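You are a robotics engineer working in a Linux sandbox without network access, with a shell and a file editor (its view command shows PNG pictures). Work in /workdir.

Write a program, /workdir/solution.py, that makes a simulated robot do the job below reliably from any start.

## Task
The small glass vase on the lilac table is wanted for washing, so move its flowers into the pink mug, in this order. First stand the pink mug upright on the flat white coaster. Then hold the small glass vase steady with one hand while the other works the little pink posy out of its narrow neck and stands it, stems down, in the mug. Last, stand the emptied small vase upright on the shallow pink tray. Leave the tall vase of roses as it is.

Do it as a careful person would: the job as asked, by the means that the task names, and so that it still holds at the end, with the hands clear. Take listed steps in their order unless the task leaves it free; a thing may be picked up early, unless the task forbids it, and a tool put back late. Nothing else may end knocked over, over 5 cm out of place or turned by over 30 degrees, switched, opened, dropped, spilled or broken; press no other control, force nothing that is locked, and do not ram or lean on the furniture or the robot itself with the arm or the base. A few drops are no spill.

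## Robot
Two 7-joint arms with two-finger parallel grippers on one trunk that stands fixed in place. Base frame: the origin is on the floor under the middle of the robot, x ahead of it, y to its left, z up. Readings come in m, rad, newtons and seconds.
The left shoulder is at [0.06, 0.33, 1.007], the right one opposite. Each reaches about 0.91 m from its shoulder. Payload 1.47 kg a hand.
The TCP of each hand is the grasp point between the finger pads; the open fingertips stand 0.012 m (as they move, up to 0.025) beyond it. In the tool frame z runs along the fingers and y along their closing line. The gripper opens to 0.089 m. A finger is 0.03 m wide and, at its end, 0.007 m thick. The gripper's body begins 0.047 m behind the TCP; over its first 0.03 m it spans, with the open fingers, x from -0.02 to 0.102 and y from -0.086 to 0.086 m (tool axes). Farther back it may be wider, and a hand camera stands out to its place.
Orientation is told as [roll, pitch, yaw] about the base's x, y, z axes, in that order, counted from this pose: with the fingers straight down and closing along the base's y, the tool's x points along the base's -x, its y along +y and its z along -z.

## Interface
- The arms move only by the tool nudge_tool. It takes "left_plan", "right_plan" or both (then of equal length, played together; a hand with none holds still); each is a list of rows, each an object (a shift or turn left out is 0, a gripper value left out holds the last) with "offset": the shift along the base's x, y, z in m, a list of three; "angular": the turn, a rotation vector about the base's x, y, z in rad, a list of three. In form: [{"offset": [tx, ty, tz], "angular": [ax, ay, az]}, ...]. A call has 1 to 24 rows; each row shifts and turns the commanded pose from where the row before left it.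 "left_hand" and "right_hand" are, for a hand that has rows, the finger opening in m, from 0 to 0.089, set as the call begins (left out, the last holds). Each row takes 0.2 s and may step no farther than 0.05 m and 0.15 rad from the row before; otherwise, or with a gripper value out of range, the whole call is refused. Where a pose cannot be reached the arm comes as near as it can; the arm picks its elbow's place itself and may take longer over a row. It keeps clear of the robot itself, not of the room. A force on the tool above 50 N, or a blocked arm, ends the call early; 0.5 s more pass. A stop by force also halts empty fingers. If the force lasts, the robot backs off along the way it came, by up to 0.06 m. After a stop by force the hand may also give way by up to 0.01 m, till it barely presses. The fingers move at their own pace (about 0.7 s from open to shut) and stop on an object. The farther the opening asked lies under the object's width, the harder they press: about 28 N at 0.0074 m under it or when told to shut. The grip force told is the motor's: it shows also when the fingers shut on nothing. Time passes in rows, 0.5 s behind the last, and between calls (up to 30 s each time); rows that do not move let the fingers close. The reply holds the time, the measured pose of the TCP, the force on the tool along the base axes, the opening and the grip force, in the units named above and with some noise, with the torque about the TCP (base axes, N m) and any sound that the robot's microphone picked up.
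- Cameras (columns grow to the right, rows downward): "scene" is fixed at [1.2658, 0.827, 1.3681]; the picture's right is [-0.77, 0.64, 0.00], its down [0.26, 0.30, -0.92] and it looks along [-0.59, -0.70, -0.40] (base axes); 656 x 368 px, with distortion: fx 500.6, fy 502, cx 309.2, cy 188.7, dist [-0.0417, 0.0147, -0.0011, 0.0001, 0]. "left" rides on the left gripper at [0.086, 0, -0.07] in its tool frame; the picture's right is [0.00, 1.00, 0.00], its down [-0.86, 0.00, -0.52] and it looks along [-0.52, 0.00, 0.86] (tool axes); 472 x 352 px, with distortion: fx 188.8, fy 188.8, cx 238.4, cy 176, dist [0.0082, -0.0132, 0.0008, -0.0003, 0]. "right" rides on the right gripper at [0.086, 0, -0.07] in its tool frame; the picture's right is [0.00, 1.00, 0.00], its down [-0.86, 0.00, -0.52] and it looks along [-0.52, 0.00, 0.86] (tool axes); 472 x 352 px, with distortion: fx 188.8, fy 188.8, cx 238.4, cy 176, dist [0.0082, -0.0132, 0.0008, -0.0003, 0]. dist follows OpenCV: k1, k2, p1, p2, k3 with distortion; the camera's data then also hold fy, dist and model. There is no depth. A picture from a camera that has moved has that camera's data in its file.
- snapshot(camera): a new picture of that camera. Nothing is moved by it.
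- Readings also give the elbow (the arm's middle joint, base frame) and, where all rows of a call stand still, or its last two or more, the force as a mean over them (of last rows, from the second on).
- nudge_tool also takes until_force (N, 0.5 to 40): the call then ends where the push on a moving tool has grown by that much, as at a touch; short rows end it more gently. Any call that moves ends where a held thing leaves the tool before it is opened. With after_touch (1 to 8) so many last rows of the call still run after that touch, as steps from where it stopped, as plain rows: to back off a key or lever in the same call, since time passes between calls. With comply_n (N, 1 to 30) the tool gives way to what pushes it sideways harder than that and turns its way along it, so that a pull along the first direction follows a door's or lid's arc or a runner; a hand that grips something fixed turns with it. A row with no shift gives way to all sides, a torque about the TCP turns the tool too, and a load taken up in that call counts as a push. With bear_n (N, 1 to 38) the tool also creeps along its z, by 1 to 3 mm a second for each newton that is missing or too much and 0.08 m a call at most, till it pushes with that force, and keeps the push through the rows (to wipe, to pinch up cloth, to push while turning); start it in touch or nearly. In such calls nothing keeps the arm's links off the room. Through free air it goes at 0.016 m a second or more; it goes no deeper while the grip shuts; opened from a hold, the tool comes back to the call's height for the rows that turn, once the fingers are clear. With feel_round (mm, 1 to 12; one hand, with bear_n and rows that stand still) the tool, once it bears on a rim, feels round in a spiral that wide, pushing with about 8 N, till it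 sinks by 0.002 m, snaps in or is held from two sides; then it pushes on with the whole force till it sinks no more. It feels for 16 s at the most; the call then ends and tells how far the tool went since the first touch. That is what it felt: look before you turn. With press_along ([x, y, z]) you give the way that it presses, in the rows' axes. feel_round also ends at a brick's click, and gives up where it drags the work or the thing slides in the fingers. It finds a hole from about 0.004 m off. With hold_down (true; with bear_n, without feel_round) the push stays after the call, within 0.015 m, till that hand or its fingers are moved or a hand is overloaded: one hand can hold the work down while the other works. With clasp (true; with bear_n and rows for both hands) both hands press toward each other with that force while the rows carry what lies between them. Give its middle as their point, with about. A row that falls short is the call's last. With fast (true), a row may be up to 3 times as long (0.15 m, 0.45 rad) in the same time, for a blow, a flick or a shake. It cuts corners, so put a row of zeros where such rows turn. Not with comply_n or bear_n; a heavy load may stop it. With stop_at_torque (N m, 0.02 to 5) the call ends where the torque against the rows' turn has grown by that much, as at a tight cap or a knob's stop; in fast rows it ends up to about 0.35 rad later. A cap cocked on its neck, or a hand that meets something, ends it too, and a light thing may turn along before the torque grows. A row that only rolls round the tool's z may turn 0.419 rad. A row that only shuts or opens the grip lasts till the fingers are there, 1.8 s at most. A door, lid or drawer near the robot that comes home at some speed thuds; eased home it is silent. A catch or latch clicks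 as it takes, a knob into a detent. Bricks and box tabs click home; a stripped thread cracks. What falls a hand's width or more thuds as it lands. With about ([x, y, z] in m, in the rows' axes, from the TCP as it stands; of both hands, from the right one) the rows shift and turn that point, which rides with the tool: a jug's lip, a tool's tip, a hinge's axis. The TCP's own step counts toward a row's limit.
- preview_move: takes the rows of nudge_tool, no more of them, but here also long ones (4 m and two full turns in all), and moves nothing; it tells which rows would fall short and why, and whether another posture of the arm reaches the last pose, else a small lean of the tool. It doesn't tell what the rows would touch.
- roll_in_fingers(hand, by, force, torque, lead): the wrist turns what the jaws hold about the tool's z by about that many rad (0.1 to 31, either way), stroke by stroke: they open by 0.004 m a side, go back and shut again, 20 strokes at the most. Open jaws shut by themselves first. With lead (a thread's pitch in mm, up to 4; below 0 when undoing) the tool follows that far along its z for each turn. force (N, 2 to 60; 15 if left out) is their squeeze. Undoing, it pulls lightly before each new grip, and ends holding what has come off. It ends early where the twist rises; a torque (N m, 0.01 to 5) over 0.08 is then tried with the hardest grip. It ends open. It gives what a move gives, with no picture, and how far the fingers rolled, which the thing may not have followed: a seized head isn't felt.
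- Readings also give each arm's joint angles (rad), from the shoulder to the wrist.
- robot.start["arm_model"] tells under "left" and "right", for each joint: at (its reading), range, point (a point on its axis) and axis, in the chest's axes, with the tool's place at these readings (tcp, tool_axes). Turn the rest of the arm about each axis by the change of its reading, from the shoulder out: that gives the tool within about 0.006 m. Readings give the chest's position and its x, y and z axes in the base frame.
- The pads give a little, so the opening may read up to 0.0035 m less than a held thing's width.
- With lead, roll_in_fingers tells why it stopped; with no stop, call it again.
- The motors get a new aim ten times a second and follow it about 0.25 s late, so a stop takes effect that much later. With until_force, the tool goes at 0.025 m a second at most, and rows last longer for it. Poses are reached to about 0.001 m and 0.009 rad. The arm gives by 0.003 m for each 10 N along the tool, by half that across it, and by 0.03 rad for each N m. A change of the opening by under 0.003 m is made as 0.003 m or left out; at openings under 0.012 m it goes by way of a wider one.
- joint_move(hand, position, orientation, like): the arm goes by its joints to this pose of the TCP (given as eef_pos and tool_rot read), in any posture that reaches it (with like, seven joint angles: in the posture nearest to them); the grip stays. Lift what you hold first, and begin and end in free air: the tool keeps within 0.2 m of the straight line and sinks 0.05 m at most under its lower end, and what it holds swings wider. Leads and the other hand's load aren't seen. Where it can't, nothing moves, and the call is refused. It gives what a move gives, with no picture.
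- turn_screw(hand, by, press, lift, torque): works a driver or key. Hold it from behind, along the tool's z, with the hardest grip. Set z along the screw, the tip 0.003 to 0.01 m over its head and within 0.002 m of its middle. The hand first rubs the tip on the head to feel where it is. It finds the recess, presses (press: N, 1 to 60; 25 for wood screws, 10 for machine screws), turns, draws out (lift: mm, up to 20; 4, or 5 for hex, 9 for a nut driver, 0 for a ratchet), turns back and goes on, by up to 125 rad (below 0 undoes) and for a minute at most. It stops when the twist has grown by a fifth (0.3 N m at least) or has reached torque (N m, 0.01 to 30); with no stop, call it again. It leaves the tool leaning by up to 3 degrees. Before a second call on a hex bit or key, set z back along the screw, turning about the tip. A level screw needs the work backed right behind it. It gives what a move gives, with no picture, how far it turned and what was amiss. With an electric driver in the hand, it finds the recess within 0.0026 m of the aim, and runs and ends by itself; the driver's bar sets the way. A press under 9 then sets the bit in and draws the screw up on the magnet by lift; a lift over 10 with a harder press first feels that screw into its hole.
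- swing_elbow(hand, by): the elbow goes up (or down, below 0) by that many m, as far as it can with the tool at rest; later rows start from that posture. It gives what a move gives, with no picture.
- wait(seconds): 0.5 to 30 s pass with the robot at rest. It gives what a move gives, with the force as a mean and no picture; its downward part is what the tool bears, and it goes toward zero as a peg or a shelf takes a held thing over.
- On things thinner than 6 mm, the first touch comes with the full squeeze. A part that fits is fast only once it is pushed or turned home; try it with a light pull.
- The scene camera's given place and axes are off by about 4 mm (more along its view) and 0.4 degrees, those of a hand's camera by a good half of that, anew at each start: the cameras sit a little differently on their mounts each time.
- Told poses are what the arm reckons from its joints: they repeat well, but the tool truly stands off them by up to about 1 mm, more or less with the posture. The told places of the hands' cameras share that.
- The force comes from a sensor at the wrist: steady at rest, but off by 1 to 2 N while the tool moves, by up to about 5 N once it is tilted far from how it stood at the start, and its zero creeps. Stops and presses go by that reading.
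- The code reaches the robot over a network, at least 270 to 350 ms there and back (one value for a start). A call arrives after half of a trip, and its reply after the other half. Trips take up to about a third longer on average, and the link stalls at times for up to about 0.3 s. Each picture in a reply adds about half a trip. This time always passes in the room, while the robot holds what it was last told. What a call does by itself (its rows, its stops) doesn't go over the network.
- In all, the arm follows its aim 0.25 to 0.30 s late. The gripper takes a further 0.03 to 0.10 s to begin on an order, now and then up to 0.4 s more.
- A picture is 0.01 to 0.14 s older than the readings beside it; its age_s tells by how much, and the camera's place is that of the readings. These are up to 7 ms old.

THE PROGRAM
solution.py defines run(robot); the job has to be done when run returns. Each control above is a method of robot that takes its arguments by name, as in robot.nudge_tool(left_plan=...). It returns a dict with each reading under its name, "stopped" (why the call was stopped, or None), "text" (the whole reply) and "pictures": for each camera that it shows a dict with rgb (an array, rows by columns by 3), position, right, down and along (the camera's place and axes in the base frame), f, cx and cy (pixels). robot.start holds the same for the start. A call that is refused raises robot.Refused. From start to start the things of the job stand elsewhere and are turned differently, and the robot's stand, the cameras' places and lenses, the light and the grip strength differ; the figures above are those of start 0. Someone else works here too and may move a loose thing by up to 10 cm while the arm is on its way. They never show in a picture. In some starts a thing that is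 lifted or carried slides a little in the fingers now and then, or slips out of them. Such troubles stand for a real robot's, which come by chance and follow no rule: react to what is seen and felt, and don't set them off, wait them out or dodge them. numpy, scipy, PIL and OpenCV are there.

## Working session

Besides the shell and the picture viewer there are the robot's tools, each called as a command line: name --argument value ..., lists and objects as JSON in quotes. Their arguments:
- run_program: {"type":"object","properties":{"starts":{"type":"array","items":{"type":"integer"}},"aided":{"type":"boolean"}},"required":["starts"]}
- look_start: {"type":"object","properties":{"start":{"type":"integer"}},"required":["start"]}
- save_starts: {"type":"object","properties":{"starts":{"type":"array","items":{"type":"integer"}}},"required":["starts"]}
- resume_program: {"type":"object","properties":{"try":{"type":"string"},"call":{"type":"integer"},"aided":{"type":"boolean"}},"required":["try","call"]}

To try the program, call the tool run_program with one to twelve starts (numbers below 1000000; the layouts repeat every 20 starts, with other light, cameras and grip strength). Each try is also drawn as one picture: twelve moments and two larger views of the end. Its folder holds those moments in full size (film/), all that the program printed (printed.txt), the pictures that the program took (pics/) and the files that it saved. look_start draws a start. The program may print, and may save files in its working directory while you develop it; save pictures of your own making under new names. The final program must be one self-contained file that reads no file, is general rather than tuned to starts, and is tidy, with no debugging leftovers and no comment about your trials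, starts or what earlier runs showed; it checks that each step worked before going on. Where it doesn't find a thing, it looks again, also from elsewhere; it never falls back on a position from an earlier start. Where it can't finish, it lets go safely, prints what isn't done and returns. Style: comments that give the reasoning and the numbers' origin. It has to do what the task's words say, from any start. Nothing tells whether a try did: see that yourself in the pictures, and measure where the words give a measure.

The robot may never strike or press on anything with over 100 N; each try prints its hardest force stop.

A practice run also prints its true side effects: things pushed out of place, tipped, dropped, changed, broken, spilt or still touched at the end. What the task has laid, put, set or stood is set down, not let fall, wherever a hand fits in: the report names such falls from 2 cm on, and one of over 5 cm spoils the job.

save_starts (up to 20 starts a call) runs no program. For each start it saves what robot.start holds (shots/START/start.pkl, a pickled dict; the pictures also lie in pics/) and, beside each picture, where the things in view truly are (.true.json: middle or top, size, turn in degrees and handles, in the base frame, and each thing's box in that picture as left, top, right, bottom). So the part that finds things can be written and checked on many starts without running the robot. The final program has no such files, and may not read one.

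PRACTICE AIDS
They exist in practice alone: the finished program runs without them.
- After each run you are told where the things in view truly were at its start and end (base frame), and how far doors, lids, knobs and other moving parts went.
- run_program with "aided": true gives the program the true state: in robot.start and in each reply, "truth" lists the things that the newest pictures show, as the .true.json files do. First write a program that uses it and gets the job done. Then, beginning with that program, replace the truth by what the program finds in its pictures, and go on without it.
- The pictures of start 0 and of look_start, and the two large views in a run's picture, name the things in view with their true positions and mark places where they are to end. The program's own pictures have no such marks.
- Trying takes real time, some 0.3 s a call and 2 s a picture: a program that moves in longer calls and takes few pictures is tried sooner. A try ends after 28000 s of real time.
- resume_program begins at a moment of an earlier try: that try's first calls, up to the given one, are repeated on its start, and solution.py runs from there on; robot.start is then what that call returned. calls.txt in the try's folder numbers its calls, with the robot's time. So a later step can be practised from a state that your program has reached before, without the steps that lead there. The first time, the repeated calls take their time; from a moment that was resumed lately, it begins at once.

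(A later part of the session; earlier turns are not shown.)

```bash
cd /workdir/dev; cat src/d_arms.py src/f_job.py
```

```text
# ---------------------------------------------------------------------------------------------
# Moving the arms
# ---------------------------------------------------------------------------------------------

# The length of a row, which lasts 0.2 s.
BRISK, STEADY, GENTLE, CAREFUL, CREEP = 0.045, 0.022, 0.014, 0.01, 0.002
FINGERS_DOWN = np.diag([-1.0, 1.0, -1.0])    # the tool's axes where its orientation reads zero


def subdivided(waypoints, step):
    """Evenly spaced poses along the legs.  A turn of 3 rad counts as a metre, and no row may turn
    by more than 0.15 rad."""
    poses = []
    for a, b in zip(waypoints, waypoints[1:]):
        length, turn = np.linalg.norm(b[:3] - a[:3]), np.linalg.norm(b[3:] - a[3:])
        rows = max(1, length / step, turn / min(0.13, 6 * step))
        poses += list(np.linspace(a, b, int(np.ceil(rows)) + 1)[1:])
    return poses


class Arms:
    """The robot's controls in terms of five-number poses, and its newest readings."""

    def __init__(self, robot):
        self.robot = robot
        self.readings = dict(robot.start)
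        self.home_joints = {}

    def call(self, control, **arguments):
        try:
            reply = getattr(self.robot, control)(**arguments)
        except self.robot.Refused as refusal:
            raise Trouble(f"the robot refused a move ({refusal})") from None
        self.readings.update(reply)
        return reply

    def frame(self, side):
        """The TCP and the tool's axes (as rows)."""
        rotation = Rotation.from_euler("xyz", self.readings[f"{side}_tool_rot"]).as_matrix()
        return np.array(self.readings[f"{side}_eef_pos"]), (rotation @ FINGERS_DOWN).T

    def pose(self, side):
        position, (x, y, z) = self.frame(side)
        yaw = HOME[side][3] + wrap(np.arctan2(y[0], -y[1]) - HOME[side][3])
        return np.array([*position, yaw, np.arctan2(-z[2], x[2])])

    def opening(self, side):
        return self.readings[f"{side}_opening"]

    def balls(self, side):
        return arm_balls(side, self.pose(side), self.opening(side))

    def rows(self, side, poses):
        frames = [self.frame(side)] + [(pose[:3], axes(pose)) for pose in poses]
        return [{"offset": (b - a).tolist(), "angular": Rotation.from_matrix(to.T @ fro).as_rotvec().tolist()}
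                for (a, fro), (b, to) in zip(frames, frames[1:])]

    def can_follow(self, side, waypoints):
        """Ask the robot whether the arm can pass through these poses.  A preview takes 24 rows, so
        the spare ones go to the legs that turn most."""
        points = [self.pose(side), *waypoints]
        turns = np.linalg.norm(np.diff(points, axis=0)[:, 3:], axis=1) + 0.01
        counts = 1 + np.floor((24 - len(waypoints)) * turns / turns.sum()).astype(int)
        poses = np.concatenate([np.linspace(a, b, n + 1)[1:] for a, b, n in zip(points, points[1:], counts)])
        reply = self.robot.preview_move(**{f"{side}_plan": self.rows(side, poses)})
        return not reply.get(f"{side} hand would fall short")

    def send(self, side, poses, opening=None, touch=None):
        """Play the poses, 24 to a call.  Gives the reason for an early stop, or None."""
        for first in range(0, len(poses), 24):
            arguments = {f"{side}_plan": self.rows(side, poses[first:first + 24])}
            if opening is not None:
                arguments[f"{side}_hand"] = float(opening)
            if touch:
                arguments["until_force"] = touch
            stopped = self.call("nudge_tool", **arguments)["stopped"]
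            if stopped:
                return stopped
        return None

    def move(self, side, waypoints, step, opening=None):
        stopped = self.send(side, subdivided([self.pose(side), *waypoints], step), opening)
        self.check_arrival(side, waypoints[-1], stopped)

    def check_arrival(self, side, pose, stopped):
        miss = self.pose(side) - pose
        if np.linalg.norm(miss[:3]) > 0.006 or np.linalg.norm(miss[3:]) > deg(4):
            raise Trouble(f"the {side} hand did not get where it was sent ({stopped or 'out of reach'})")

    def lower_until_touch(self, side, pose):
        """Creep toward the pose; tells whether something was felt.  4 N is twice the sensor's
        error on the move."""
        near = shifted(pose, up=min(0.01, self.pose(side)[2] - pose[2]))
        poses = subdivided([self.pose(side), near], 2 * CREEP) + subdivided([near, pose], CREEP)
        return bool(self.send(side, poses, touch=4.0))

    def straddle(self, side, pose):
        """Bring the open fingers along both sides of the mug, where they have 5 mm to spare.  If one
        lands on it, go back and try that much farther to either side."""
        start = self.pose(side)
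        for aside in (0.0, 0.005, -0.005):
            way = [shifted(start, right=aside), shifted(pose, right=aside)]
            if not self.send(side, subdivided([self.pose(side), *way], CAREFUL), touch=5.0):
                return
            self.move(side, way[:1], CAREFUL)
        raise Trouble(f"the {side} hand's fingers do not pass the mug")

    def fingers(self, side, opening):
        """Set the fingers, and give the opening at which they came to rest."""
        self.call("nudge_tool", **{f"{side}_plan": [{"offset": [0, 0, 0]}] * 2, f"{side}_hand": float(opening)})
        return self.opening(side)

    def fly(self, side, pose):
        """Rise clear of the things and go to a pose up there."""
        if np.linalg.norm(self.pose(side) - pose) > 0.03:
            self.move(side, [aloft(self.pose(side)), pose], BRISK)

    def go_home(self, side):
        """A move by the joints gives the arm the posture that the plans count on: at first, and
        whenever it has come home in another one."""
        joints = f"{side}_joint angles"
        if side in self.home_joints:
            self.fly(side, HOME[side])
            if np.abs(self.readings[joints] - self.home_joints[side]).max() < 0.3:
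                return
        rotation = Rotation.from_matrix(axes(HOME[side]).T @ FINGERS_DOWN)
        self.call("joint_move", hand=side, position=HOME[side][:3].tolist(),
                  orientation=rotation.as_euler("xyz").tolist(), like=HOME_POSTURE)
        self.home_joints[side] = np.array(self.readings[joints])

# ---------------------------------------------------------------------------------------------
# The job
# ---------------------------------------------------------------------------------------------

MOVED = 0.02         # a thing that is found this far from where it was needs a new plan
SQUEEZE = 0.008      # the fingers are asked this far under a thing's width: the full grip
MUG_BALANCE = 0.007  # the handle draws the mug's centre of mass about this far off its axis
POSY_SPRING = 0.012  # the fan of stems slides this far off the fingers' ends as they open
STRAYED = 0.03       # how far the coaster may creep: the 5 cm allowed, less the cameras' error
ATTEMPTS = 12        # the longest job has five moves; the rest are for mishaps


def on_coaster(things):
    return things["coaster"] + [0, 0, COASTER_HEIGHT, 0]


def on_tray(things):
    return things["tray"] + [0, 0, TRAY_FLOOR, 0]


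def toward_handle(place, turn, distance):
    return place + [distance * np.cos(turn), distance * np.sin(turn), 0, 0]


def mug_is_placed(things):
    """Within 15 mm of the middle, the mug's foot is wholly on the coaster."""
    mug = things["mug"]
    return bool(apart(toward_handle(mug, mug[3], MUG_BALANCE / 2), things["coaster"]) < 0.015)


class Job:
    def __init__(self, robot):
        self.arms = Arms(robot)
        self.eyes = Eyes(self.arms)
        self.things = {}
        self.unseen = set()
        self.at_grip = {}      # side: the name of the grip that it has run up to and not yet left
        self.held = {}         # side: the name of the grip that it has shut
        self.turn = {}         # side: the turn of what it holds, from its own yaw
        self.way_back = {}     # side: the poses that lead back to where it took that
        self.stacked = False   # whether the mug stands on the coaster
        self.seat = None       # where it first stood on it
        self.made_room = False

    # ----- Keeping track of the things -----

    def follow_hands(self):
        """What a hand holds moves with it, and so does what stands in or under that."""
        things = self.things
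        for side, name in self.held.items():
            pose = self.arms.pose(side)
            if name == "stems":
                things["heads"] = shifted(pose, ahead=STEMS_AHEAD, up=HEADS_ABOVE_FOOT - GRIP[name][0])[:4]
                continue
            thing, place = THING[name], carried(name, pose, self.turn[side])
            riders = ["heads"] * (posy_holder(things) == thing) + ["coaster"] * (thing == "mug" and self.stacked)
            for rider in riders:
                things[rider] = things[rider] + (place - things[thing]) * [1, 1, 0, 0]
            things[thing] = place

    def look(self):
        self.follow_hands()
        in_hand = {"heads" if name == "stems" else THING[name] for name in self.held.values()}
        found = self.eyes.look(self.things, in_hand, self.stacked)
        self.unseen = set(NAMES) - set(found)
        self.things = {**self.things, **found}
        return self.things

    def survey(self):
        """Look from home.  What does not show is sought all over the table from other places."""
        for side in HOME:
            self.arms.go_home(side)
        self.look()
        for lookout in LOOKOUTS:
            if self.unseen:
                self.things = {name: place for name, place in self.things.items() if name not in self.unseen}
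                for side in HOME:
                    self.arms.fly(side, lookout[side])
                self.look()
        for side in HOME:
            self.arms.go_home(side)
        if self.unseen:
            raise Trouble("no camera shows the " + " or the ".join(sorted(self.unseen)))
        self.note_seat()

    def note_seat(self):
        self.stacked = mug_is_placed(self.things)
        if self.stacked and self.seat is None:
            self.seat = self.things["mug"]

    def open_steps(self):
        """What is left to do, in order: each as a complaint and the method that remedies it."""
        things = self.things
        steps = [(self.stacked, "the pink mug is not on the coaster", self.move_mug),
                 (posy_holder(things) == "mug", "the posy is not in the mug", self.move_posy),
                 (apart(things["vase"], things["tray"]) < 0.02, "the small vase is not on the tray", self.move_vase),
                 (not self.stacked or apart(things["mug"], self.seat) < STRAYED,
                  "the coaster has crept from its place", self.slide_coaster_back)]
        return [(complaint, remedy) for done, complaint, remedy in steps if not done]

    # ----- What one hand does with one thing -----

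    def other_balls(self, side):
        return self.arms.balls(OTHER[side])

    def find_way(self, name, moves, goal, things=None):
        """A hand and its way from the grip of that name to goal, as planned by moves and confirmed
        by the robot's own preview; or None.  The right hand is first choice for the mug."""
        for side in ("left", "right") if name == "vase" else ("right", "left"):
            for way in moves(side, things or self.things, goal, self.other_balls(side)):
                if self.arms.can_follow(side, whole_route(name, way)):
                    return side, way
        return None

    def approach(self, side, name, grip, opening):
        """Come down behind the grip.  From above, and again at the start of the run-up, the hand
        looks whether all is still as planned, and corrects its aim."""
        thing = THING[name]
        for high in (True, False):
            before, was = run_up(name, grip)[0], self.things[thing]
            self.arms.move(side, [aloft(before) if high else before], BRISK if high else STEADY, opening)
            now = self.look()[thing]
            if thing in self.unseen or apart(now, was) > MOVED or abs(wrap(now[3] - was[3])) > deg(25):
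                raise Trouble(f"the {thing} is not as it was")
            grip = np.array([*grip_pose(name, now, grip[3], grip[4])[:2], *grip[2:]])
            if room_at(side, name, grip, opening, surroundings(self.things, thing)) < TIGHT / 3:
                raise Trouble(f"something is in the {side} hand's way")
        self.at_grip[side] = name
        return grip

    def take(self, side, name, grip):
        grip = self.approach(side, name, grip, OPEN)
        if name == "vase":
            self.arms.move(side, [*run_up(name, grip), grip], CAREFUL)
        else:
            self.arms.move(side, run_up(name, grip), CAREFUL)
            self.arms.straddle(side, grip)
        if abs(self.arms.fingers(side, WIDTH[name] - SQUEEZE) - WIDTH[name]) > 0.005:
            raise Trouble(f"the {side} hand did not get hold of the {THING[name]}")
        self.held[side], self.way_back[side] = name, []
        self.turn[side] = self.things[THING[name]][3] - grip[3]
        return self.arms.pose(side)

    def carry(self, side, waypoints, step):
        """Move with a load.  The robot stops where that gives in the fingers.  If they have gone on to
        the opening that was asked of them it has slipped out; else it has only settled."""
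        name = self.held[side]
        for _ in range(3):
            way = [self.arms.pose(side), *waypoints]
            stopped = self.arms.send(side, subdivided(way, step))
            self.follow_hands()
            leg = np.argmin(np.linalg.norm(between(way, 10) - self.arms.pose(side), axis=1)) // 10
            self.way_back[side][:0], waypoints = way[leg::-1], waypoints[leg:]
            if self.arms.opening(side) < (0.004 if name == "stems" else WIDTH[name] - SQUEEZE + 0.002):
                del self.held[side]
                if name != "stems" and posy_holder(self.things) != THING[name]:
                    del self.at_grip[side]     # no flowers hang over the fingers: straight up is safest
                raise Trouble(f"the {name} slipped from the {side} hand")
            if "left the tool" not in str(stopped):
                break
        self.arms.check_arrival(side, waypoints[-1], stopped)

    def set_down(self, side, release):
        """Lower the load by touch, since it may have slid in the fingers."""
        if apart(self.arms.pose(side), release) > 0.002:
            self.carry(side, [shifted(release, up=self.arms.pose(side)[2] - release[2])], CAREFUL)
        self.arms.lower_until_touch(side, shifted(release, up=-0.004))
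        self.follow_hands()

    def leave(self, side):
        """Open the hand, back it off the way it came, and send it home."""
        self.follow_hands()
        if self.arms.opening(side) < OPEN - 0.003:
            self.arms.fingers(side, OPEN)
        self.held.pop(side, None)
        if side in self.at_grip:
            name, pose = self.at_grip.pop(side), self.arms.pose(side)
            # If its load has slid, the hand is high already; any higher, it would catch the flowers.
            slid = max(0, pose[2] - TABLE - GRIP[name][0] - 0.005) * (name != "stems")
            way = run_up(name, shifted(pose, up=-slid))[::-1]
            self.arms.move(side, [shifted(point, up=max(0, pose[2] - point[2])) for point in way], CAREFUL)
        self.arms.go_home(side)

    def deliver(self, side, moves, goal_of, way):
        """Carry what the hand holds to its goal.  Over the goal it looks once more."""
        name = self.held[side]
        goal = goal_of(self.things)
        for _ in range(4):
            self.carry(side, way[1:-1], STEADY if name == "mug" else GENTLE)
            goal, planned = goal_of(self.look()), goal
            if apart(goal, planned) < MOVED:
                if goal_of is on_coaster:      # the mug rocks least with its weight over the coaster's middle
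                    goal = toward_handle(goal, self.things["mug"][3], -MUG_BALANCE)
                self.set_down(side, grip_pose(name, goal, way[-1][3], way[-1][4]))
                if goal_of is on_coaster:
                    self.note_seat()
                return self.leave(side)
            way = next(moves(side, self.things, goal, self.other_balls(side), self.arms.pose(side)), None)
            if way is None:
                break
        raise Trouble(f"there is no way to the {THING[name]}'s place")

    def transfer(self, name, moves, goal_of, side, way):
        grip = self.take(side, name, way[0])
        self.stacked &= THING[name] != "mug"
        self.deliver(side, moves, goal_of, [grip, shifted(grip, up=way[1][2] - grip[2]), *way[2:]])

    def bring(self, name, moves, goal_of):
        found = self.find_way(name, moves, goal_of(self.things))
        if not found:
            raise Trouble(f"no hand can bring the {THING[name]} to its place")
        self.transfer(name, moves, goal_of, *found)

    def withdraw(self):
        """Put back what the hands hold, and bring them home, whatever else fails on the way."""
        for side in ("right", "left"):
            with suppress(Trouble):
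                if side in self.held and self.way_back[side]:
                    *way, grip = self.way_back[side]
                    if way:
                        self.arms.move(side, way, GENTLE)
                    self.set_down(side, grip)
            with suppress(Trouble):
                self.leave(side)

    # ----- The steps -----

    def put_vase_aside(self, spots):
        """Tells whether a hand could take it to one of these spots."""
        for spot in spots:
            found = self.find_way("vase", vase_moves, spot)
            if found:
                self.transfer("vase", vase_moves, lambda things: spot, *found)
                return True
        return False

    def move_mug(self):
        """Straight onto the coaster if a hand can; else a turn on the spot brings the handle round.
        The vase is put aside first if it is in the way.  So it is if the hands would have no room at
        it afterwards and a better spot is near: the mug then has less time to creep."""
        things, mug = self.things, self.things["mug"]
        if posy_holder(things) == "mug":
            return self.bring("wall", wall_moves, on_coaster)
        bare = {name: place for name, place in things.items() if name not in ("vase", "heads")}
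        goals = [on_coaster] + [lambda things: mug] * int(handle_off_line(mug, mug[3]) > HANDLE_ASIDE)
        for goal_of, obstacles in product(goals, (things, bare)):
            found = self.find_way("mug", mug_moves, goal_of(things), obstacles)
            if not found:
                continue
            side, way = found
            turn = mug[3] - way[0][3]
            later = {**things, "mug": carried("mug", way[-1], turn)}
            swept = swept_by(side, way, turn)
            if obstacles is bare:
                if self.put_vase_aside(chain(free_spots(things, later, swept), free_spots(things, None, swept))):
                    return
                continue
            if goal_of is on_coaster and not self.made_room and not any(two_hand_plans(later, things["vase"])):
                self.made_room = True
                if self.put_vase_aside(free_spots(things, later, swept, within=0.15)):
                    return
            return self.transfer("mug", mug_moves, goal_of, side, way)
        raise Trouble("no hand can bring the mug to the coaster")

    def move_posy(self):
        """The left hand keeps its hold on the vase, and takes it on to the tray if it can."""
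        things, mug = self.things, self.things["mug"]
        for hold, pinch, way in two_hand_plans(things, things["vase"]):
            if (self.arms.can_follow("left", whole_route("vase", [hold]))
                    and self.arms.can_follow("right", whole_route("stems", [pinch, *way]))):
                break
        else:
            if handle_off_line(mug, mug[3]) > 1.3 * HANDLE_ASIDE:
                return self.move_mug()
            if self.put_vase_aside(free_spots(things, things)):
                return
            raise Trouble("there is no spot where both hands reach the vase")
        hold = self.take("left", "vase", hold)
        self.arms.lower_until_touch("left", shifted(hold, up=-0.005))
        self.pull_posy_out(pinch)
        self.stand_posy_in_mug()
        things = self.look()
        if posy_holder(things) != "mug":
            raise Trouble("the posy did not stay in the mug")
        if "left" in self.held:
            ways = vase_moves("left", things, on_tray(things), self.other_balls("left"), self.arms.pose("left"))
            way = next((way for way in ways if self.arms.can_follow("left", whole_route("vase", way)[3:])), None)
            if way:
                return self.deliver("left", vase_moves, on_tray, way)
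            self.leave("left")

    def pull_posy_out(self, pinch):
        pinch = self.approach("right", "stems", pinch, STEMS_OPENING)
        # The fingers come in a little low, under the heads, and rise over the vase's lip to shut.
        self.arms.move("right", [*run_up("stems", pinch), pinch], CAREFUL)
        if self.arms.fingers("right", 0.0) < 0.008:
            raise Trouble("the right hand missed the stems")
        self.held["right"], self.way_back["right"] = "stems", []
        # The posy now leans forward.  Drawn back against the vase's wall, it comes upright again.
        out = pulled_out(pinch)
        self.carry("right", [shifted(pinch, ahead=-0.029, up=0.003), shifted(out, up=-0.068), out], 0.006)

    def stand_posy_in_mug(self):
        for _ in range(5):
            planned = self.look()["mug"]
            way = next(posy_moves(self.things, self.arms.pose("right"), self.arms.balls("left")), None)
            if way is None:
                if "left" not in self.held:
                    break
                self.leave("left")       # the vase is empty by now, so this hand can make way
                continue
            self.carry("right", way[1:-1], STEADY)
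            mug = self.look()["mug"]
            if apart(mug, planned) < MOVED:
                release = way[-1] + [*(mug - planned)[:2], 0, 0, 0]
                self.carry("right", [shifted(release, up=way[-2][2] - release[2]), release], CAREFUL)
                release = shifted(release, ahead=-POSY_SPRING)
                self.carry("right", [release], 0.005)
                for opening in (0.055, OPEN):      # in two stages, so that the stems are not flicked
                    self.arms.fingers("right", opening)
                del self.held["right"]
                with suppress(Trouble):
                    self.arms.straddle("right", shifted(release, up=-DUCK))
                return self.leave("right")
        raise Trouble("there is no way to the mug")

    def move_vase(self):
        self.bring("vase", vase_moves, on_tray)

    def slide_coaster_back(self):
        """On the cloth, mug and coaster can rock and creep away together.  Pressed down by a
        millimetre and slid slowly, the mug takes the coaster along.  It goes a centimetre
        beyond its seat, since the coaster lags a little."""
        goal = self.seat + 0.01 * unit((self.seat - self.things["mug"]) * [1, 1, 0, 0])
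        found = self.find_way("wall", wall_moves, goal)
        if not found:
            raise Trouble("no hand can slide the mug back")
        side, way = found
        pressed = shifted(self.take(side, "wall", way[0]), up=-0.001)
        self.carry(side, [pressed, shifted(way[-1], up=pressed[2] - way[-1][2])], CREEP)
        self.leave(side)


def run(robot):
    job = Job(robot)
    undone = ["the things of the job were not found"]
    for attempts_left in range(ATTEMPTS, -1, -1):
        try:
            job.survey()
            steps = job.open_steps()
            undone = [complaint for complaint, _ in steps]
            if not steps or not attempts_left:
                break
            if posy_holder(job.things) is None:
                undone.append("the posy has fallen")
                break
            steps[0][1]()
        except Trouble as trouble:
            print(f"Starting over: {trouble}.")
            job.withdraw()
    print(f"Not done: {'; '.join(undone)}." if undone
          else "Done: the posy stands in the mug on the coaster, and the vase on the tray.")
```

```bash
cd /workdir/dev; cat src/e_eyes.py src/y_log.py build.py
```

```text
# ---------------------------------------------------------------------------------------------
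# Seeing: each thing's outline is fitted to the pictures of all three cameras at once
# ---------------------------------------------------------------------------------------------

# What the arms can reach of the table, as its middle and its half sizes.
WORK_AREA, WORK_REACH = np.array([0.71, 0.02, TABLE, 0]), (0.29, 0.46)
NEAR = 0.016         # a thing is first sought this close to where it is expected
FAR = 0.13
CLEAR = 0.3
STAY = {"heads": 0.06, "mug": 0.06, "vase": 0.06, "tray": 0.2, "coaster": 0.2}
NAMES = ("heads", "mug", "vase", "tray", "coaster")      # the taller ones first, since they hide the others
SUPPORT = {"mug": ("coaster", COASTER_HEIGHT), "vase": ("tray", TRAY_FLOOR)}
HEADS_FALLEN = 0.04
SYMMETRY = {"coaster": deg(90), "tray": deg(180)}


SPHERE = unit(np.array([corner for corner in product((-1, 0, 1), repeat=3) if any(corner)]))


def ramp(value, zero_at, one_at):
    return np.clip((value - zero_at) / (one_at - zero_at), 0, 1)


class View:
    """A picture as maps of colour, with its camera and with what stands in that camera's way."""

    def __init__(self, picture, arms, shift):
        self.picture, self.position = picture, np.array(picture["position"])
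        self.axes = np.array([picture["right"], picture["down"], picture["along"]])
        self.centre = np.array([picture["cx"], picture["cy"]]) + shift
        self.maps = self.colour_maps(picture["rgb"])
        self.arms_depth = self.depth_image(arms[:, None, :3] + (arms[:, None, 3:] + 0.005) * SPHERE)
        if np.linalg.norm(arms[:, :3] - self.position, axis=1).min() < 0.1:
            self.arms_depth[-40:] = 0        # a hand's camera has the palm in its lowest rows
        self.depth = self.arms_depth

    def colour_maps(self, rgb):
        """Colours are logarithms, relative to the runner's white stripes.  As (magenta, warmth, light):
        pink stripes and tray (0.18, 0.2, -0.2), lilac table (0.2, -0.1, -0.3), mug (0.35, 0.3, -0.6),
        its lining (0, 0.15, -0.6), flower heads (0.45, 0.6, -1.2), coaster (0, -0.07, 0.1)."""
        colour = np.log(cv2.GaussianBlur(rgb.astype(np.float32), (0, 0), 0.6) + 4)
        u, v, depth = self.project(grid(WORK_AREA, (0.3, 0.3), 0.005)[:, :3])
        table = sample(colour, u, v)[(depth > 0) & (sample(np.ones_like(colour[..., 0]), u, v) == 1)]
        plain = table[np.abs(table @ [0.5, -1, 0.5]) < 0.06]
        if len(plain) > 50:
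            colour -= np.median(plain[plain[:, 1] >= np.median(plain[:, 1])], axis=0)
        red, green, blue = cv2.split(colour)
        magenta, warmth, light = (red + blue) / 2 - green, red - blue, (red + green + blue) / 3
        petals = ramp(red - green - 0.4 * light, 0.85, 1.05) * ramp(magenta, 0.15, 0.25)
        glaze = ramp(red - green + magenta, 0.46, 0.6) * (1 - petals)
        table = ramp(light, -1.3, -1.0) * ramp(warmth, 0.45, 0.33) * ramp(red - green + magenta, 0.62, 0.5)
        return {"table": table, "glaze": glaze, "petals": petals,
                "plain": table * ramp(magenta, 0.13, 0.06),
                "pink": ramp(magenta, 0.05, 0.11) * ramp(warmth, -0.02, 0.1) * (1 - petals),
                "handle": ramp(red - green, 0.15, 0.4) * (1 - petals),
                # These count by their difference across an edge; a difference of 1 is a clear one.
                "magenta": magenta / 0.12, "green": -magenta / 0.12, "blue": blue / 0.15,
                "dim": (0.25 * green - 1.25 * red) / 0.15}     # blind to the runner's stripes

    def project(self, points):
        p = self.picture
        x, y, depth = np.moveaxis(((points - self.position) @ self.axes.T).astype(np.float32), -1, 0)
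        x, y = (np.clip(c / np.maximum(depth, 0.001), -2, 2) for c in (x, y))
        k1, k2, p1, p2, k3 = map(float, p["dist"])
        r2 = np.minimum(x * x + y * y, 2.6)      # the lens model holds no farther than the corners
        k = 1 + r2 * (k1 + r2 * (k2 + r2 * k3))
        return (p["f"] * (x * k + 2 * p1 * x * y + p2 * (r2 + 2 * x * x)) + self.centre[0],
                p["fy"] * (y * k + p1 * (r2 + 2 * y * y) + 2 * p2 * x * y) + self.centre[1], depth)

    def depth_image(self, bodies):
        """How far away the nearest of these convex bodies is in each pixel; each is given by points."""
        image = np.full(self.picture["rgb"].shape[:2], np.inf, np.float32)
        u, v, depth = self.project(bodies)
        corners = np.stack([u, v], -1).round().astype(np.int32)
        for i in np.argsort(-depth.mean(-1)):
            if depth[i].min() > 0:
                cv2.fillConvexPoly(image, cv2.convexHull(corners[i]), float(depth[i].min()))
        return image

    def hide(self, things, sought):
        """Let the arms and all things but the sought one block the view."""
        self.depth = np.minimum(self.arms_depth, self.depth_image(bodies_of(things, sought)))

    def pixels(self, points):
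        """Where the points fall, and whether they are in sight."""
        u, v, depth = self.project(points)
        return u, v, (depth > 0.02) & (depth < sample(self.depth, u, v, cv2.INTER_NEAREST))


def sample(image, u, v, how=cv2.INTER_LINEAR):
    rows = (-1, u.shape[-1])
    values = cv2.remap(image, u.astype(np.float32).reshape(rows), v.astype(np.float32).reshape(rows), how)
    return values.reshape(u.shape + image.shape[2:])


def grid(middle, reach, step, turns=(0.0,)):
    """Places around a middle."""
    x, y = (step * np.arange(-round(r / step), round(r / step) + 1) for r in np.broadcast_to(reach, 2))
    x, y, turn = np.meshgrid(x, y, turns)
    return (middle + stack(x, y, 0, turn)).reshape(-1, 4)


def arc(radius, height, first, last, count, rise=0.0):
    """Points of an outline, each followed by its outward direction; x points at the camera."""
    turns = deg(np.linspace(first, last, count))
    c, s = np.cos(turns), np.sin(turns)
    return np.concatenate([stack(radius * c, radius * s, height), unit(stack(c, s, rise))], -1)


def flanks(radius, heights):
    return np.concatenate([arc(radius, height, -90, 90, 2) for height in heights])


def rectangle(half_x, half_y, height):
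    along, sign = np.meshgrid(np.linspace(-0.8, 0.8, 6), (-1, 1))
    return np.concatenate([stack(sign * half_x, along * half_y, height, sign, 0, 0),
                           stack(along * half_x, sign * half_y, height, 0, sign, 0)]).reshape(-1, 6)


def filling(half_x, half_y, height):
    """Points within a rectangle, in a spiral that no stripes can line up with."""
    n = np.arange(40)
    x, y = np.cos(2.4 * n), np.sin(2.4 * n)
    scale = np.sqrt((n + 0.5) / len(n)) / np.maximum(np.abs(x), np.abs(y))
    return stack(x * scale * (half_x - 0.006), y * scale * (half_y - 0.006), height, 0, 0, 0)


# Each part of an outline: its points, the colour just inside, the map that falls across it, and the
# sines of the camera's elevation at which it is useless and at which it is good.
FROM_ABOVE, FROM_ASIDE, ALWAYS = (0.15, 0.4), (0.93, 0.85), (-2, -1)
GLASS = [(np.concatenate([flanks(VASE_RADIUS, (0.012, 0.02, 0.028, 0.036, 0.044, 0.052)),
                          arc(0.024, 0.002, -60, 60, 5, -1)]), None, "dim", ALWAYS)]
OUTLINES = {
    "heads": [(arc(0.046, 0, 0, 337.5, 16), "petals", "petals", ALWAYS)],
    "mug": [(arc(0.0372, MUG_HEIGHT, 0, 340, 18), "plain", "green", FROM_ABOVE),
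            (np.concatenate([flanks(MUG_RADIUS, (0.012, 0.026, 0.04, 0.054, 0.068)),
                             arc(0.037, 0.003, -60, 60, 6, -1)]), "glaze", "magenta", FROM_ASIDE)],
    "tray": [(rectangle(*TRAY_HALF, TRAY_HEIGHT * 0.6), "pink", "pink", ALWAYS),
             (filling(*TRAY_HALF, TRAY_HEIGHT * 0.6), "pink", None, ALWAYS)],
    "coaster": [(rectangle(COASTER_HALF, COASTER_HALF, COASTER_HEIGHT), "plain", "blue", FROM_ABOVE),
                (filling(COASTER_HALF, COASTER_HALF, COASTER_HEIGHT), "plain", None, FROM_ABOVE)],
    "vase": GLASS + [(arc(0.024, VASE_HEIGHT, 120, 240, 5, 1), None, "dim", ALWAYS)],
    "vase with stems": GLASS + [(flanks(0.005, (0.02, 0.028, 0.047, 0.055)), None, "dim", ALWAYS)],
}


def rate(model, views, places, margin, nearness=0):
    """The evidence for a thing at each place, and how many views' worth of its outline is in sight.

    Colours are read at the margin's distance inside and outside of the outline.  A point scores
    1 for a clear edge, -0.5 for a wrong colour, and 0 if it is hidden."""
    evidence, in_sight = np.zeros((2, len(places)))
    total = sum(len(points) for points, _, contrast, _ in OUTLINES[model] if contrast)
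    for view in views:
        ray = view.position - places[:, :3] - [0, 0, OUTLINES[model][0][0][0, 2]]
        distance = np.linalg.norm(ray, axis=1)
        facing = places if model in SYMMETRY else stack(*places[:, :3].T, np.arctan2(ray[:, 1], ray[:, 0]))
        width = max(margin, 1.3 * np.median(distance) / view.picture["f"])      # at least a pixel
        for points, colour, contrast, elevations in OUTLINES[model]:
            inside, outside = (with_radius(points[:, :3] + side * width * points[:, 3:], 0) for side in (-1, 1))
            u, v, seen = view.pixels(placed(inside, facing)[..., :3])
            edge = 0
            if contrast:
                u_out, v_out, seen_out = view.pixels(placed(outside, facing)[..., :3])
                edge = np.clip(sample(view.maps[contrast], u, v) - sample(view.maps[contrast], u_out, v_out), -1, 1)
                seen &= seen_out
            score = edge - 0.25
            if colour:
                right = sample(view.maps[colour], u, v)
                wrong = np.maximum(sample(view.maps["table"], u, v) - right, 0)
                score = right * edge - (0.5 if contrast else 1.2) * wrong
            share = ramp(ray[:, 2] / distance, *elevations) / total
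            evidence += share * (seen * score).sum(1) * (0.4 / distance.mean()) ** nearness
            in_sight += share * seen.sum(1) * bool(contrast)
    return evidence, in_sight


def search(model, views, middle, reach, stay=0.0):
    """The best place within reach of a middle, and its evidence.  The best spots of a coarse grid are
    followed down to a millimetre, where near cameras count most.  Each centimetre away from the
    middle costs the evidence given as stay."""
    def rated(places, margin, nearness):
        margin = max(margin, 0.014 * (model == "heads"))         # the petals make a ragged outline
        turned = np.abs(places[:, 3] - middle[3]) * COASTER_HALF
        return rate(model, views, places, margin, nearness)[0] - stay * np.hypot(apart(places, middle), turned) / 0.01

    coarse = 0.005 if model.startswith("vase") or stay else 0.01
    turns = np.arange(0, SYMMETRY[model], deg(15)) if model in SYMMETRY and not stay else (0.0,)
    places = grid(middle, reach, coarse, turns)
    ratings = np.concatenate([rated(part, coarse, 0) for part in np.array_split(places, 1 + len(places) // 2000)])
    results = []
    for _ in range(1 if stay else 3):
        place = places[np.argmax(ratings)]
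        ratings[apart(places, place) < 0.03] = -np.inf
        for step in (0.0035, 0.0012):
            around = grid(place, 2 * step, step, np.arange(-2, 3) * step / COASTER_HALF if model in SYMMETRY else (0.0,))
            fine = rated(around, 1.3 * step, 1.5)
            place = np.average(around, axis=0, weights=np.exp((fine - fine.max()) / 0.02))
        results.append((place, rated(place[None], 0.005, 0)[0]))
    return max(results, key=lambda result: result[1])


def bodies_of(things, but=None):
    """Points around each of the things that can hide others, with 2 mm to spare."""
    shapes = {"mug": (MUG_RADIUS, 0, MUG_HEIGHT), "vase": (VASE_RADIUS, 0, VASE_HEIGHT),
              "heads": (HEADS_RADIUS - 0.005, -0.02, HEADS_HALF_HEIGHT)}
    return np.reshape([[things[name][:3] + arc(radius + 0.002, height, 0, 330, 12)[:, :3] for height in heights]
                       for name, (radius, *heights) in shapes.items() if name in things and name != but], (-1, 24, 3))


def handle_turn(views, mug, stay):
    """The turn at which the mug's handle shows best beside its body.  Any other than the given one
    costs up to stay."""
    bow, turns = deg(np.linspace(-60, 60, 7)), deg(np.arange(-180, 180, 4.0))
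    handle = stack(MUG_RADIUS + 0.033 * np.cos(bow), 0, 0.052 + 0.033 * np.sin(bow), 0)
    points = placed(handle, mug + stack(0, 0, 0, turns))[..., :3]
    evidence = np.zeros(len(turns))
    for view in views:
        u, v, seen = view.pixels(points)
        body = view.depth_image(bodies_of({"mug": mug}))
        seen &= np.isinf(sample(body, u, v, cv2.INTER_NEAREST))
        ray = view.position - mug[:3] - [0, 0, MUG_HEIGHT]
        # A level view cannot tell a handle that points at it from one that points away.
        evidence += ramp(unit(ray)[2], 0.2, 0.6) * 0.4 / np.linalg.norm(ray) * (seen * (sample(view.maps["handle"], u, v) - 0.55)).mean(1)
    evidence = np.convolve(np.pad(evidence, 1, "wrap"), [0.25, 0.5, 0.25], "valid")
    return wrap(mug[3] + turns[np.argmax(evidence - stay * np.minimum(1, np.abs(turns) / deg(45)))])


def model_of(name, things):
    """Flowers that stand at their usual height, and not over the mug, have the vase under them."""
    if name != "vase" or "heads" not in things or abs(things["heads"][2] - TABLE - HEADS_ABOVE_FOOT) > 0.03:
        return name
    return name if "mug" in things and apart(things["heads"], things["mug"]) < 0.06 else "vase with stems"


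def at_height(place, height):
    return np.array([place[0], place[1], TABLE + height, place[3]])


def settled(name, things):
    """A thing's place once it rests on what is under it."""
    place = things[name]
    if name == "heads":
        return at_height(place, min(place[2] - TABLE, HEADS_ABOVE_FOOT))
    support, height = SUPPORT.get(name, (None, 0))
    return at_height(place, height if support in things and apart(place, things[support]) < 0.04 else 0)


class Eyes:
    def __init__(self, arms):
        self.arms = arms
        self.shifts = {}

    def look(self, expected, in_hand, stacked):
        """Where the things are.  One that is hidden is taken to be where it is expected; one that
        is in no picture although its place is in plain sight is left out.  stacked tells that the
        mug has been stood on the coaster."""
        balls = np.concatenate([self.arms.balls(side) for side in HOME])
        views = [View(self.arms.call("snapshot", camera=name)["pictures"][name], balls, self.shifts.get(name, 0))
                 for name in ("scene", "left", "right")]
        things = {name: place if name in in_hand else settled(name, expected) for name, place in expected.items()}
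        for name in (name for name in NAMES if name not in in_hand):
            for view in views:
                view.hide(things, name)
            if name == "coaster" and stacked and {"mug", "coaster"} <= set(expected) & set(things):
                things[name] = self.find_coaster_under_mug(views, expected, things["mug"])
            else:
                things[name] = self.find(name, views, things)
            if things[name] is None:
                del things[name]
        if not self.shifts and len(things) == len(NAMES):
            self.shifts["scene"] = self.align(views[0], things)
        return {name: place if name in in_hand else settled(name, things) for name, place in things.items()}

    def find(self, name, views, things):
        """Seek the thing where it is expected, and farther around unless it shows well there."""
        model, expected = model_of(name, things), things.get(name)
        middle, reach = (WORK_AREA, WORK_REACH) if expected is None else (expected, FAR)
        if model == "vase with stems":       # the glass is faint, but it can only be under its flowers
            middle, reach = things["heads"], 0.04
        place, evidence, in_sight, stay = None, 0, 0, 0
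        if expected is not None:
            (place, evidence), stay = search(model, views, expected, NEAR, STAY[name]), 0.25
            in_sight = rate(model, views, place[None], 0.005)[1][0]
            self.note[name] = [evidence, in_sight]
        if place is None or evidence < 0.35 * in_sight or apart(place, expected) > NEAR:
            heights = (HEADS_ABOVE_FOOT, HEADS_FALLEN) if name == "heads" else (0,)
            elsewhere, other = max((search(model, views, at_height(middle, height), reach) for height in heights),
                                   key=lambda result: result[1])
            self.note[name] = self.note.get(name, []) + ['G', other]
            if other > max(evidence, 0) + CLEAR:
                place, evidence, stay = elsewhere, other, 0
        if place is None or evidence < -CLEAR:
            return None
        if name == "mug":
            place[3] = handle_turn(views, place, stay)
        return place

    def find_coaster_under_mug(self, views, expected, mug):
        """Only its corners show, and the white stripes mimic those.  So it goes where the mug creeps,
        unless the mug has jumped and the whole coaster is plain to see where it was."""
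        self.note["coaster"] = [1]
        if apart(mug, expected["mug"]) > NEAR:
            place, evidence = search("coaster", views, expected["coaster"], NEAR, STAY["coaster"])
            self.note["coaster"] = [evidence, 'J']
            if evidence > 2 * CLEAR:
                return place
        return expected["coaster"] + [*(mug - expected["mug"])[:2], 0, 0]

    def align(self, scene, things):
        """The far-off scene camera errs by up to 2 cm on the table.  This is the shift of its picture
        that makes it agree with the hands' cameras."""
        shifts, centre, evidence = grid(np.zeros(4), 8, 1)[:, :2], scene.centre, 0
        for name in ("mug", "vase", "coaster"):
            scene.hide(things, name)
            scene.centre = (centre + shifts).T[:, :, None]
            evidence += rate(model_of(name, things), [scene], np.tile(things[name], (len(shifts), 1)), 0.004)[0]
            scene.centre = centre
        return np.average(shifts, axis=0, weights=np.exp((evidence - evidence.max()) / 0.05))



# ---- dev logging ----
import pickle,sys,traceback,time,builtins
LOG=open('log.txt','w');TH={};LOOKS=[]
LIMIT=400
class Stop(Exception):pass
def note(*a):builtins.print(*a,file=LOG,flush=True)
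def brief(t):
    return '[%s] y%d t%d'%(' '.join('%.0f'%(1000*v) for v in t['centre']),t['yaw'],t['tilt'])
SHORT={'mug':'mug','coaster':'coa','small glass vase':'vase','pink posy':'posy','nib drying tray':'tray'}
LASTP={}
def true_things(th):
    T={}
    t=th['mug'];a=deg(t['yaw']);T['mug']=np.array([t['centre'][0]-.019*np.cos(a),t['centre'][1]-.019*np.sin(a),TABLE,a])
    for n,k in (('coaster','coaster'),('tray','nib drying tray'),('vase','small glass vase')):
        T[n]=np.array([*th[k]['centre'][:2],TABLE,deg(th[k]['yaw']) if n!='vase' else 0])
    if apart(T['mug'],T['coaster'])<0.03:T['mug'][2]+=COASTER_HEIGHT
    t=th['pink posy'];c=np.array(t['centre'])
    T['heads']=np.array([c[0],c[1],c[2]+0.04*np.cos(deg(t['tilt'])),0])
    if apart(T['heads'],T['vase'])<0.03 and t['tilt']>5:
        T['heads'][:2]+=unit(c[:2]-T['vase'][:2])*0.04*np.sin(deg(t['tilt']))
    return T
def absorb(rep):
    out=''
    for t in rep.get('truth') or []:
        TH[t['name']]=t
        if t['name'] in SHORT:
            b=brief(t)
            o=LASTP.get(t['name'])
            if o is None or np.abs(np.array(o['centre'])-t['centre']).max()>0.0025 or abs(o['tilt']-t['tilt'])>2 or abs(o['yaw']-t['yaw'])>4:
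                out+=' %s%s'%(SHORT[t['name']],b);LASTP[t['name']]=t
    return out
_call=Arms.call;NC=[0];PICS={}
def call(self,control,**a):
    rep=_call(self,control,**a);NC[0]+=1
    ch=absorb(rep)
    if self.readings['clock']>LIMIT:raise Stop
    if control in('snapshot','wait'):
        if control=='snapshot':PICS[a['camera']]=rep['pictures'][a['camera']]
        if ch:note('   snap',ch)
        return rep
    side=a.get('hand') or ('left' if 'left_plan' in a else 'right')
    p=self.pose(side);fr=[f.name for f in traceback.extract_stack()[:-1] if f.name not in('call','send','run','_run','<module>','move','fly','_run_code','_run_module_as_main')][-2:]
    if TH and any(f.name in('pull_posy_out','stand_posy_in_mug') for f in traceback.extract_stack()) and p[2]<0.97 and side=='right':
        a=deg(TH['pink posy']['yaw']);r=axes(p)@(np.array(TH['pink posy']['centre'])-0.006*np.array([np.cos(a),np.sin(a),0])-p[:3])*1000
        ch+=' REL(f%.0f s%.0f u%.0f) t%d'%(r[2],r[1],r[0],TH['pink posy']['tilt'])
    st=rep['stopped'] or '';st='touch' if 'as much as was asked' in st else st[:150]
    note('%d %.0fs %s %s (%.0f %.0f %.0f y%.0f p%.0f) o%.0f F%s%s%s'%(NC[0],rep['clock'],'/'.join(fr),side[0],*(1000*p[:3]),*np.degrees(p[3:]),1000*self.opening(side),
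        np.round(rep[side+'_force']).astype(int).tolist(),' STOP:'+st if st else '',ch))
    return rep
Arms.call=call
_can=Arms.can_follow
def can(self,side,w):
    r=_can(self,side,w);NC[0]+=1
    if not r:note('preview refuses',side,' '.join('(%.2f %.2f %.2f y%.0f p%.0f)'%(*p[:3],*np.degrees(p[3:])) for p in w[2:-2]))
    return r
Arms.can_follow=can
_look=Eyes.look
def look(self,expected,in_hand,stacked):
    self.note={};exp={k:v.copy() for k,v in expected.items()};sh=dict(self.shifts)
    got=_look(self,expected,in_hand,stacked)
    r={k:v for k,v in self.arms.readings.items() if k not in('pictures','text','truth','arm_model')}
    LOOKS.append(dict(pics=dict(PICS),readings=r,expected=exp,in_hand=set(in_hand),stacked=stacked,shifts=sh,got={k:v.copy() for k,v in got.items()},truth=dict(TH),where=[f.name for f in traceback.extract_stack()][-4:-2]))
    out=''
    for n in NAMES:
        if n not in got:out+=' %s MISSING'%n;continue
        if all(k in TH for k in SHORT):
            T=true_things(TH);e=1000*(got[n]-T[n])[:2];s=SYMMETRY.get(n,2*np.pi);a=np.degrees((got[n][3]-T[n][3]+s/2)%s-s/2)*(n not in('vase','heads'))
            out+=' %s%s %.0f,%.0f%s%s'%(n[0],'*'*(n in in_hand),*e,' %.0f°'%a if abs(a)>5 else '',' BAD' if np.hypot(*e)>(30 if n=='heads' else 14) or abs(a)>20 else '')
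        else:out+=' %s%s(%.0f %.0f %.0f°)'%(n[0],'*'*(n in in_hand),*(1000*got[n][:2]),np.degrees(got[n][3]))
    note('look',len(LOOKS)-1,out)
    return got
Eyes.look=look
_run=run
def run(robot):
    note('start',absorb(robot.start))
    global print
    def print(*a,**k):
        builtins.print(*a,**k);note('##',*a)
    C0=TH.get('coaster')
    try:_run(robot)
    except Stop:print('cut off')
    except Exception:traceback.print_exc(file=LOG);print('CRASH')
    finally:
        pickle.dump(LOOKS,open('looks.pkl','wb'))
        if C0:
            T=true_things(TH);note('END coaster drift %.0f mug-coa %.0f posy tilt %d posy-mug %.0f vase-tray %.0f vase tilt %d'%(1000*apart(T['coaster'],np.array(C0['centre'])),1000*apart(T['mug'],T['coaster']),TH['pink posy']['tilt'],1000*apart(T['heads'],T['mug']),1000*apart(T['vase'],T['tray']),TH['small glass vase']['tilt']))
import sys,re
base='a_head b_geom c_plan d_arms e_eyes f_job'
parts={'exp':base+' y_log x_exp','log':base+' y_log','final':base}[sys.argv[1]].split()
s=''.join(open(f'/workdir/dev/src/{n}.py').read() for n in parts)
if sys.argv[1]=='final':s=re.sub(r'(?m)^ *self\.note\[.*\n','',s)
open('/workdir/solution.py','w').write(s)
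```

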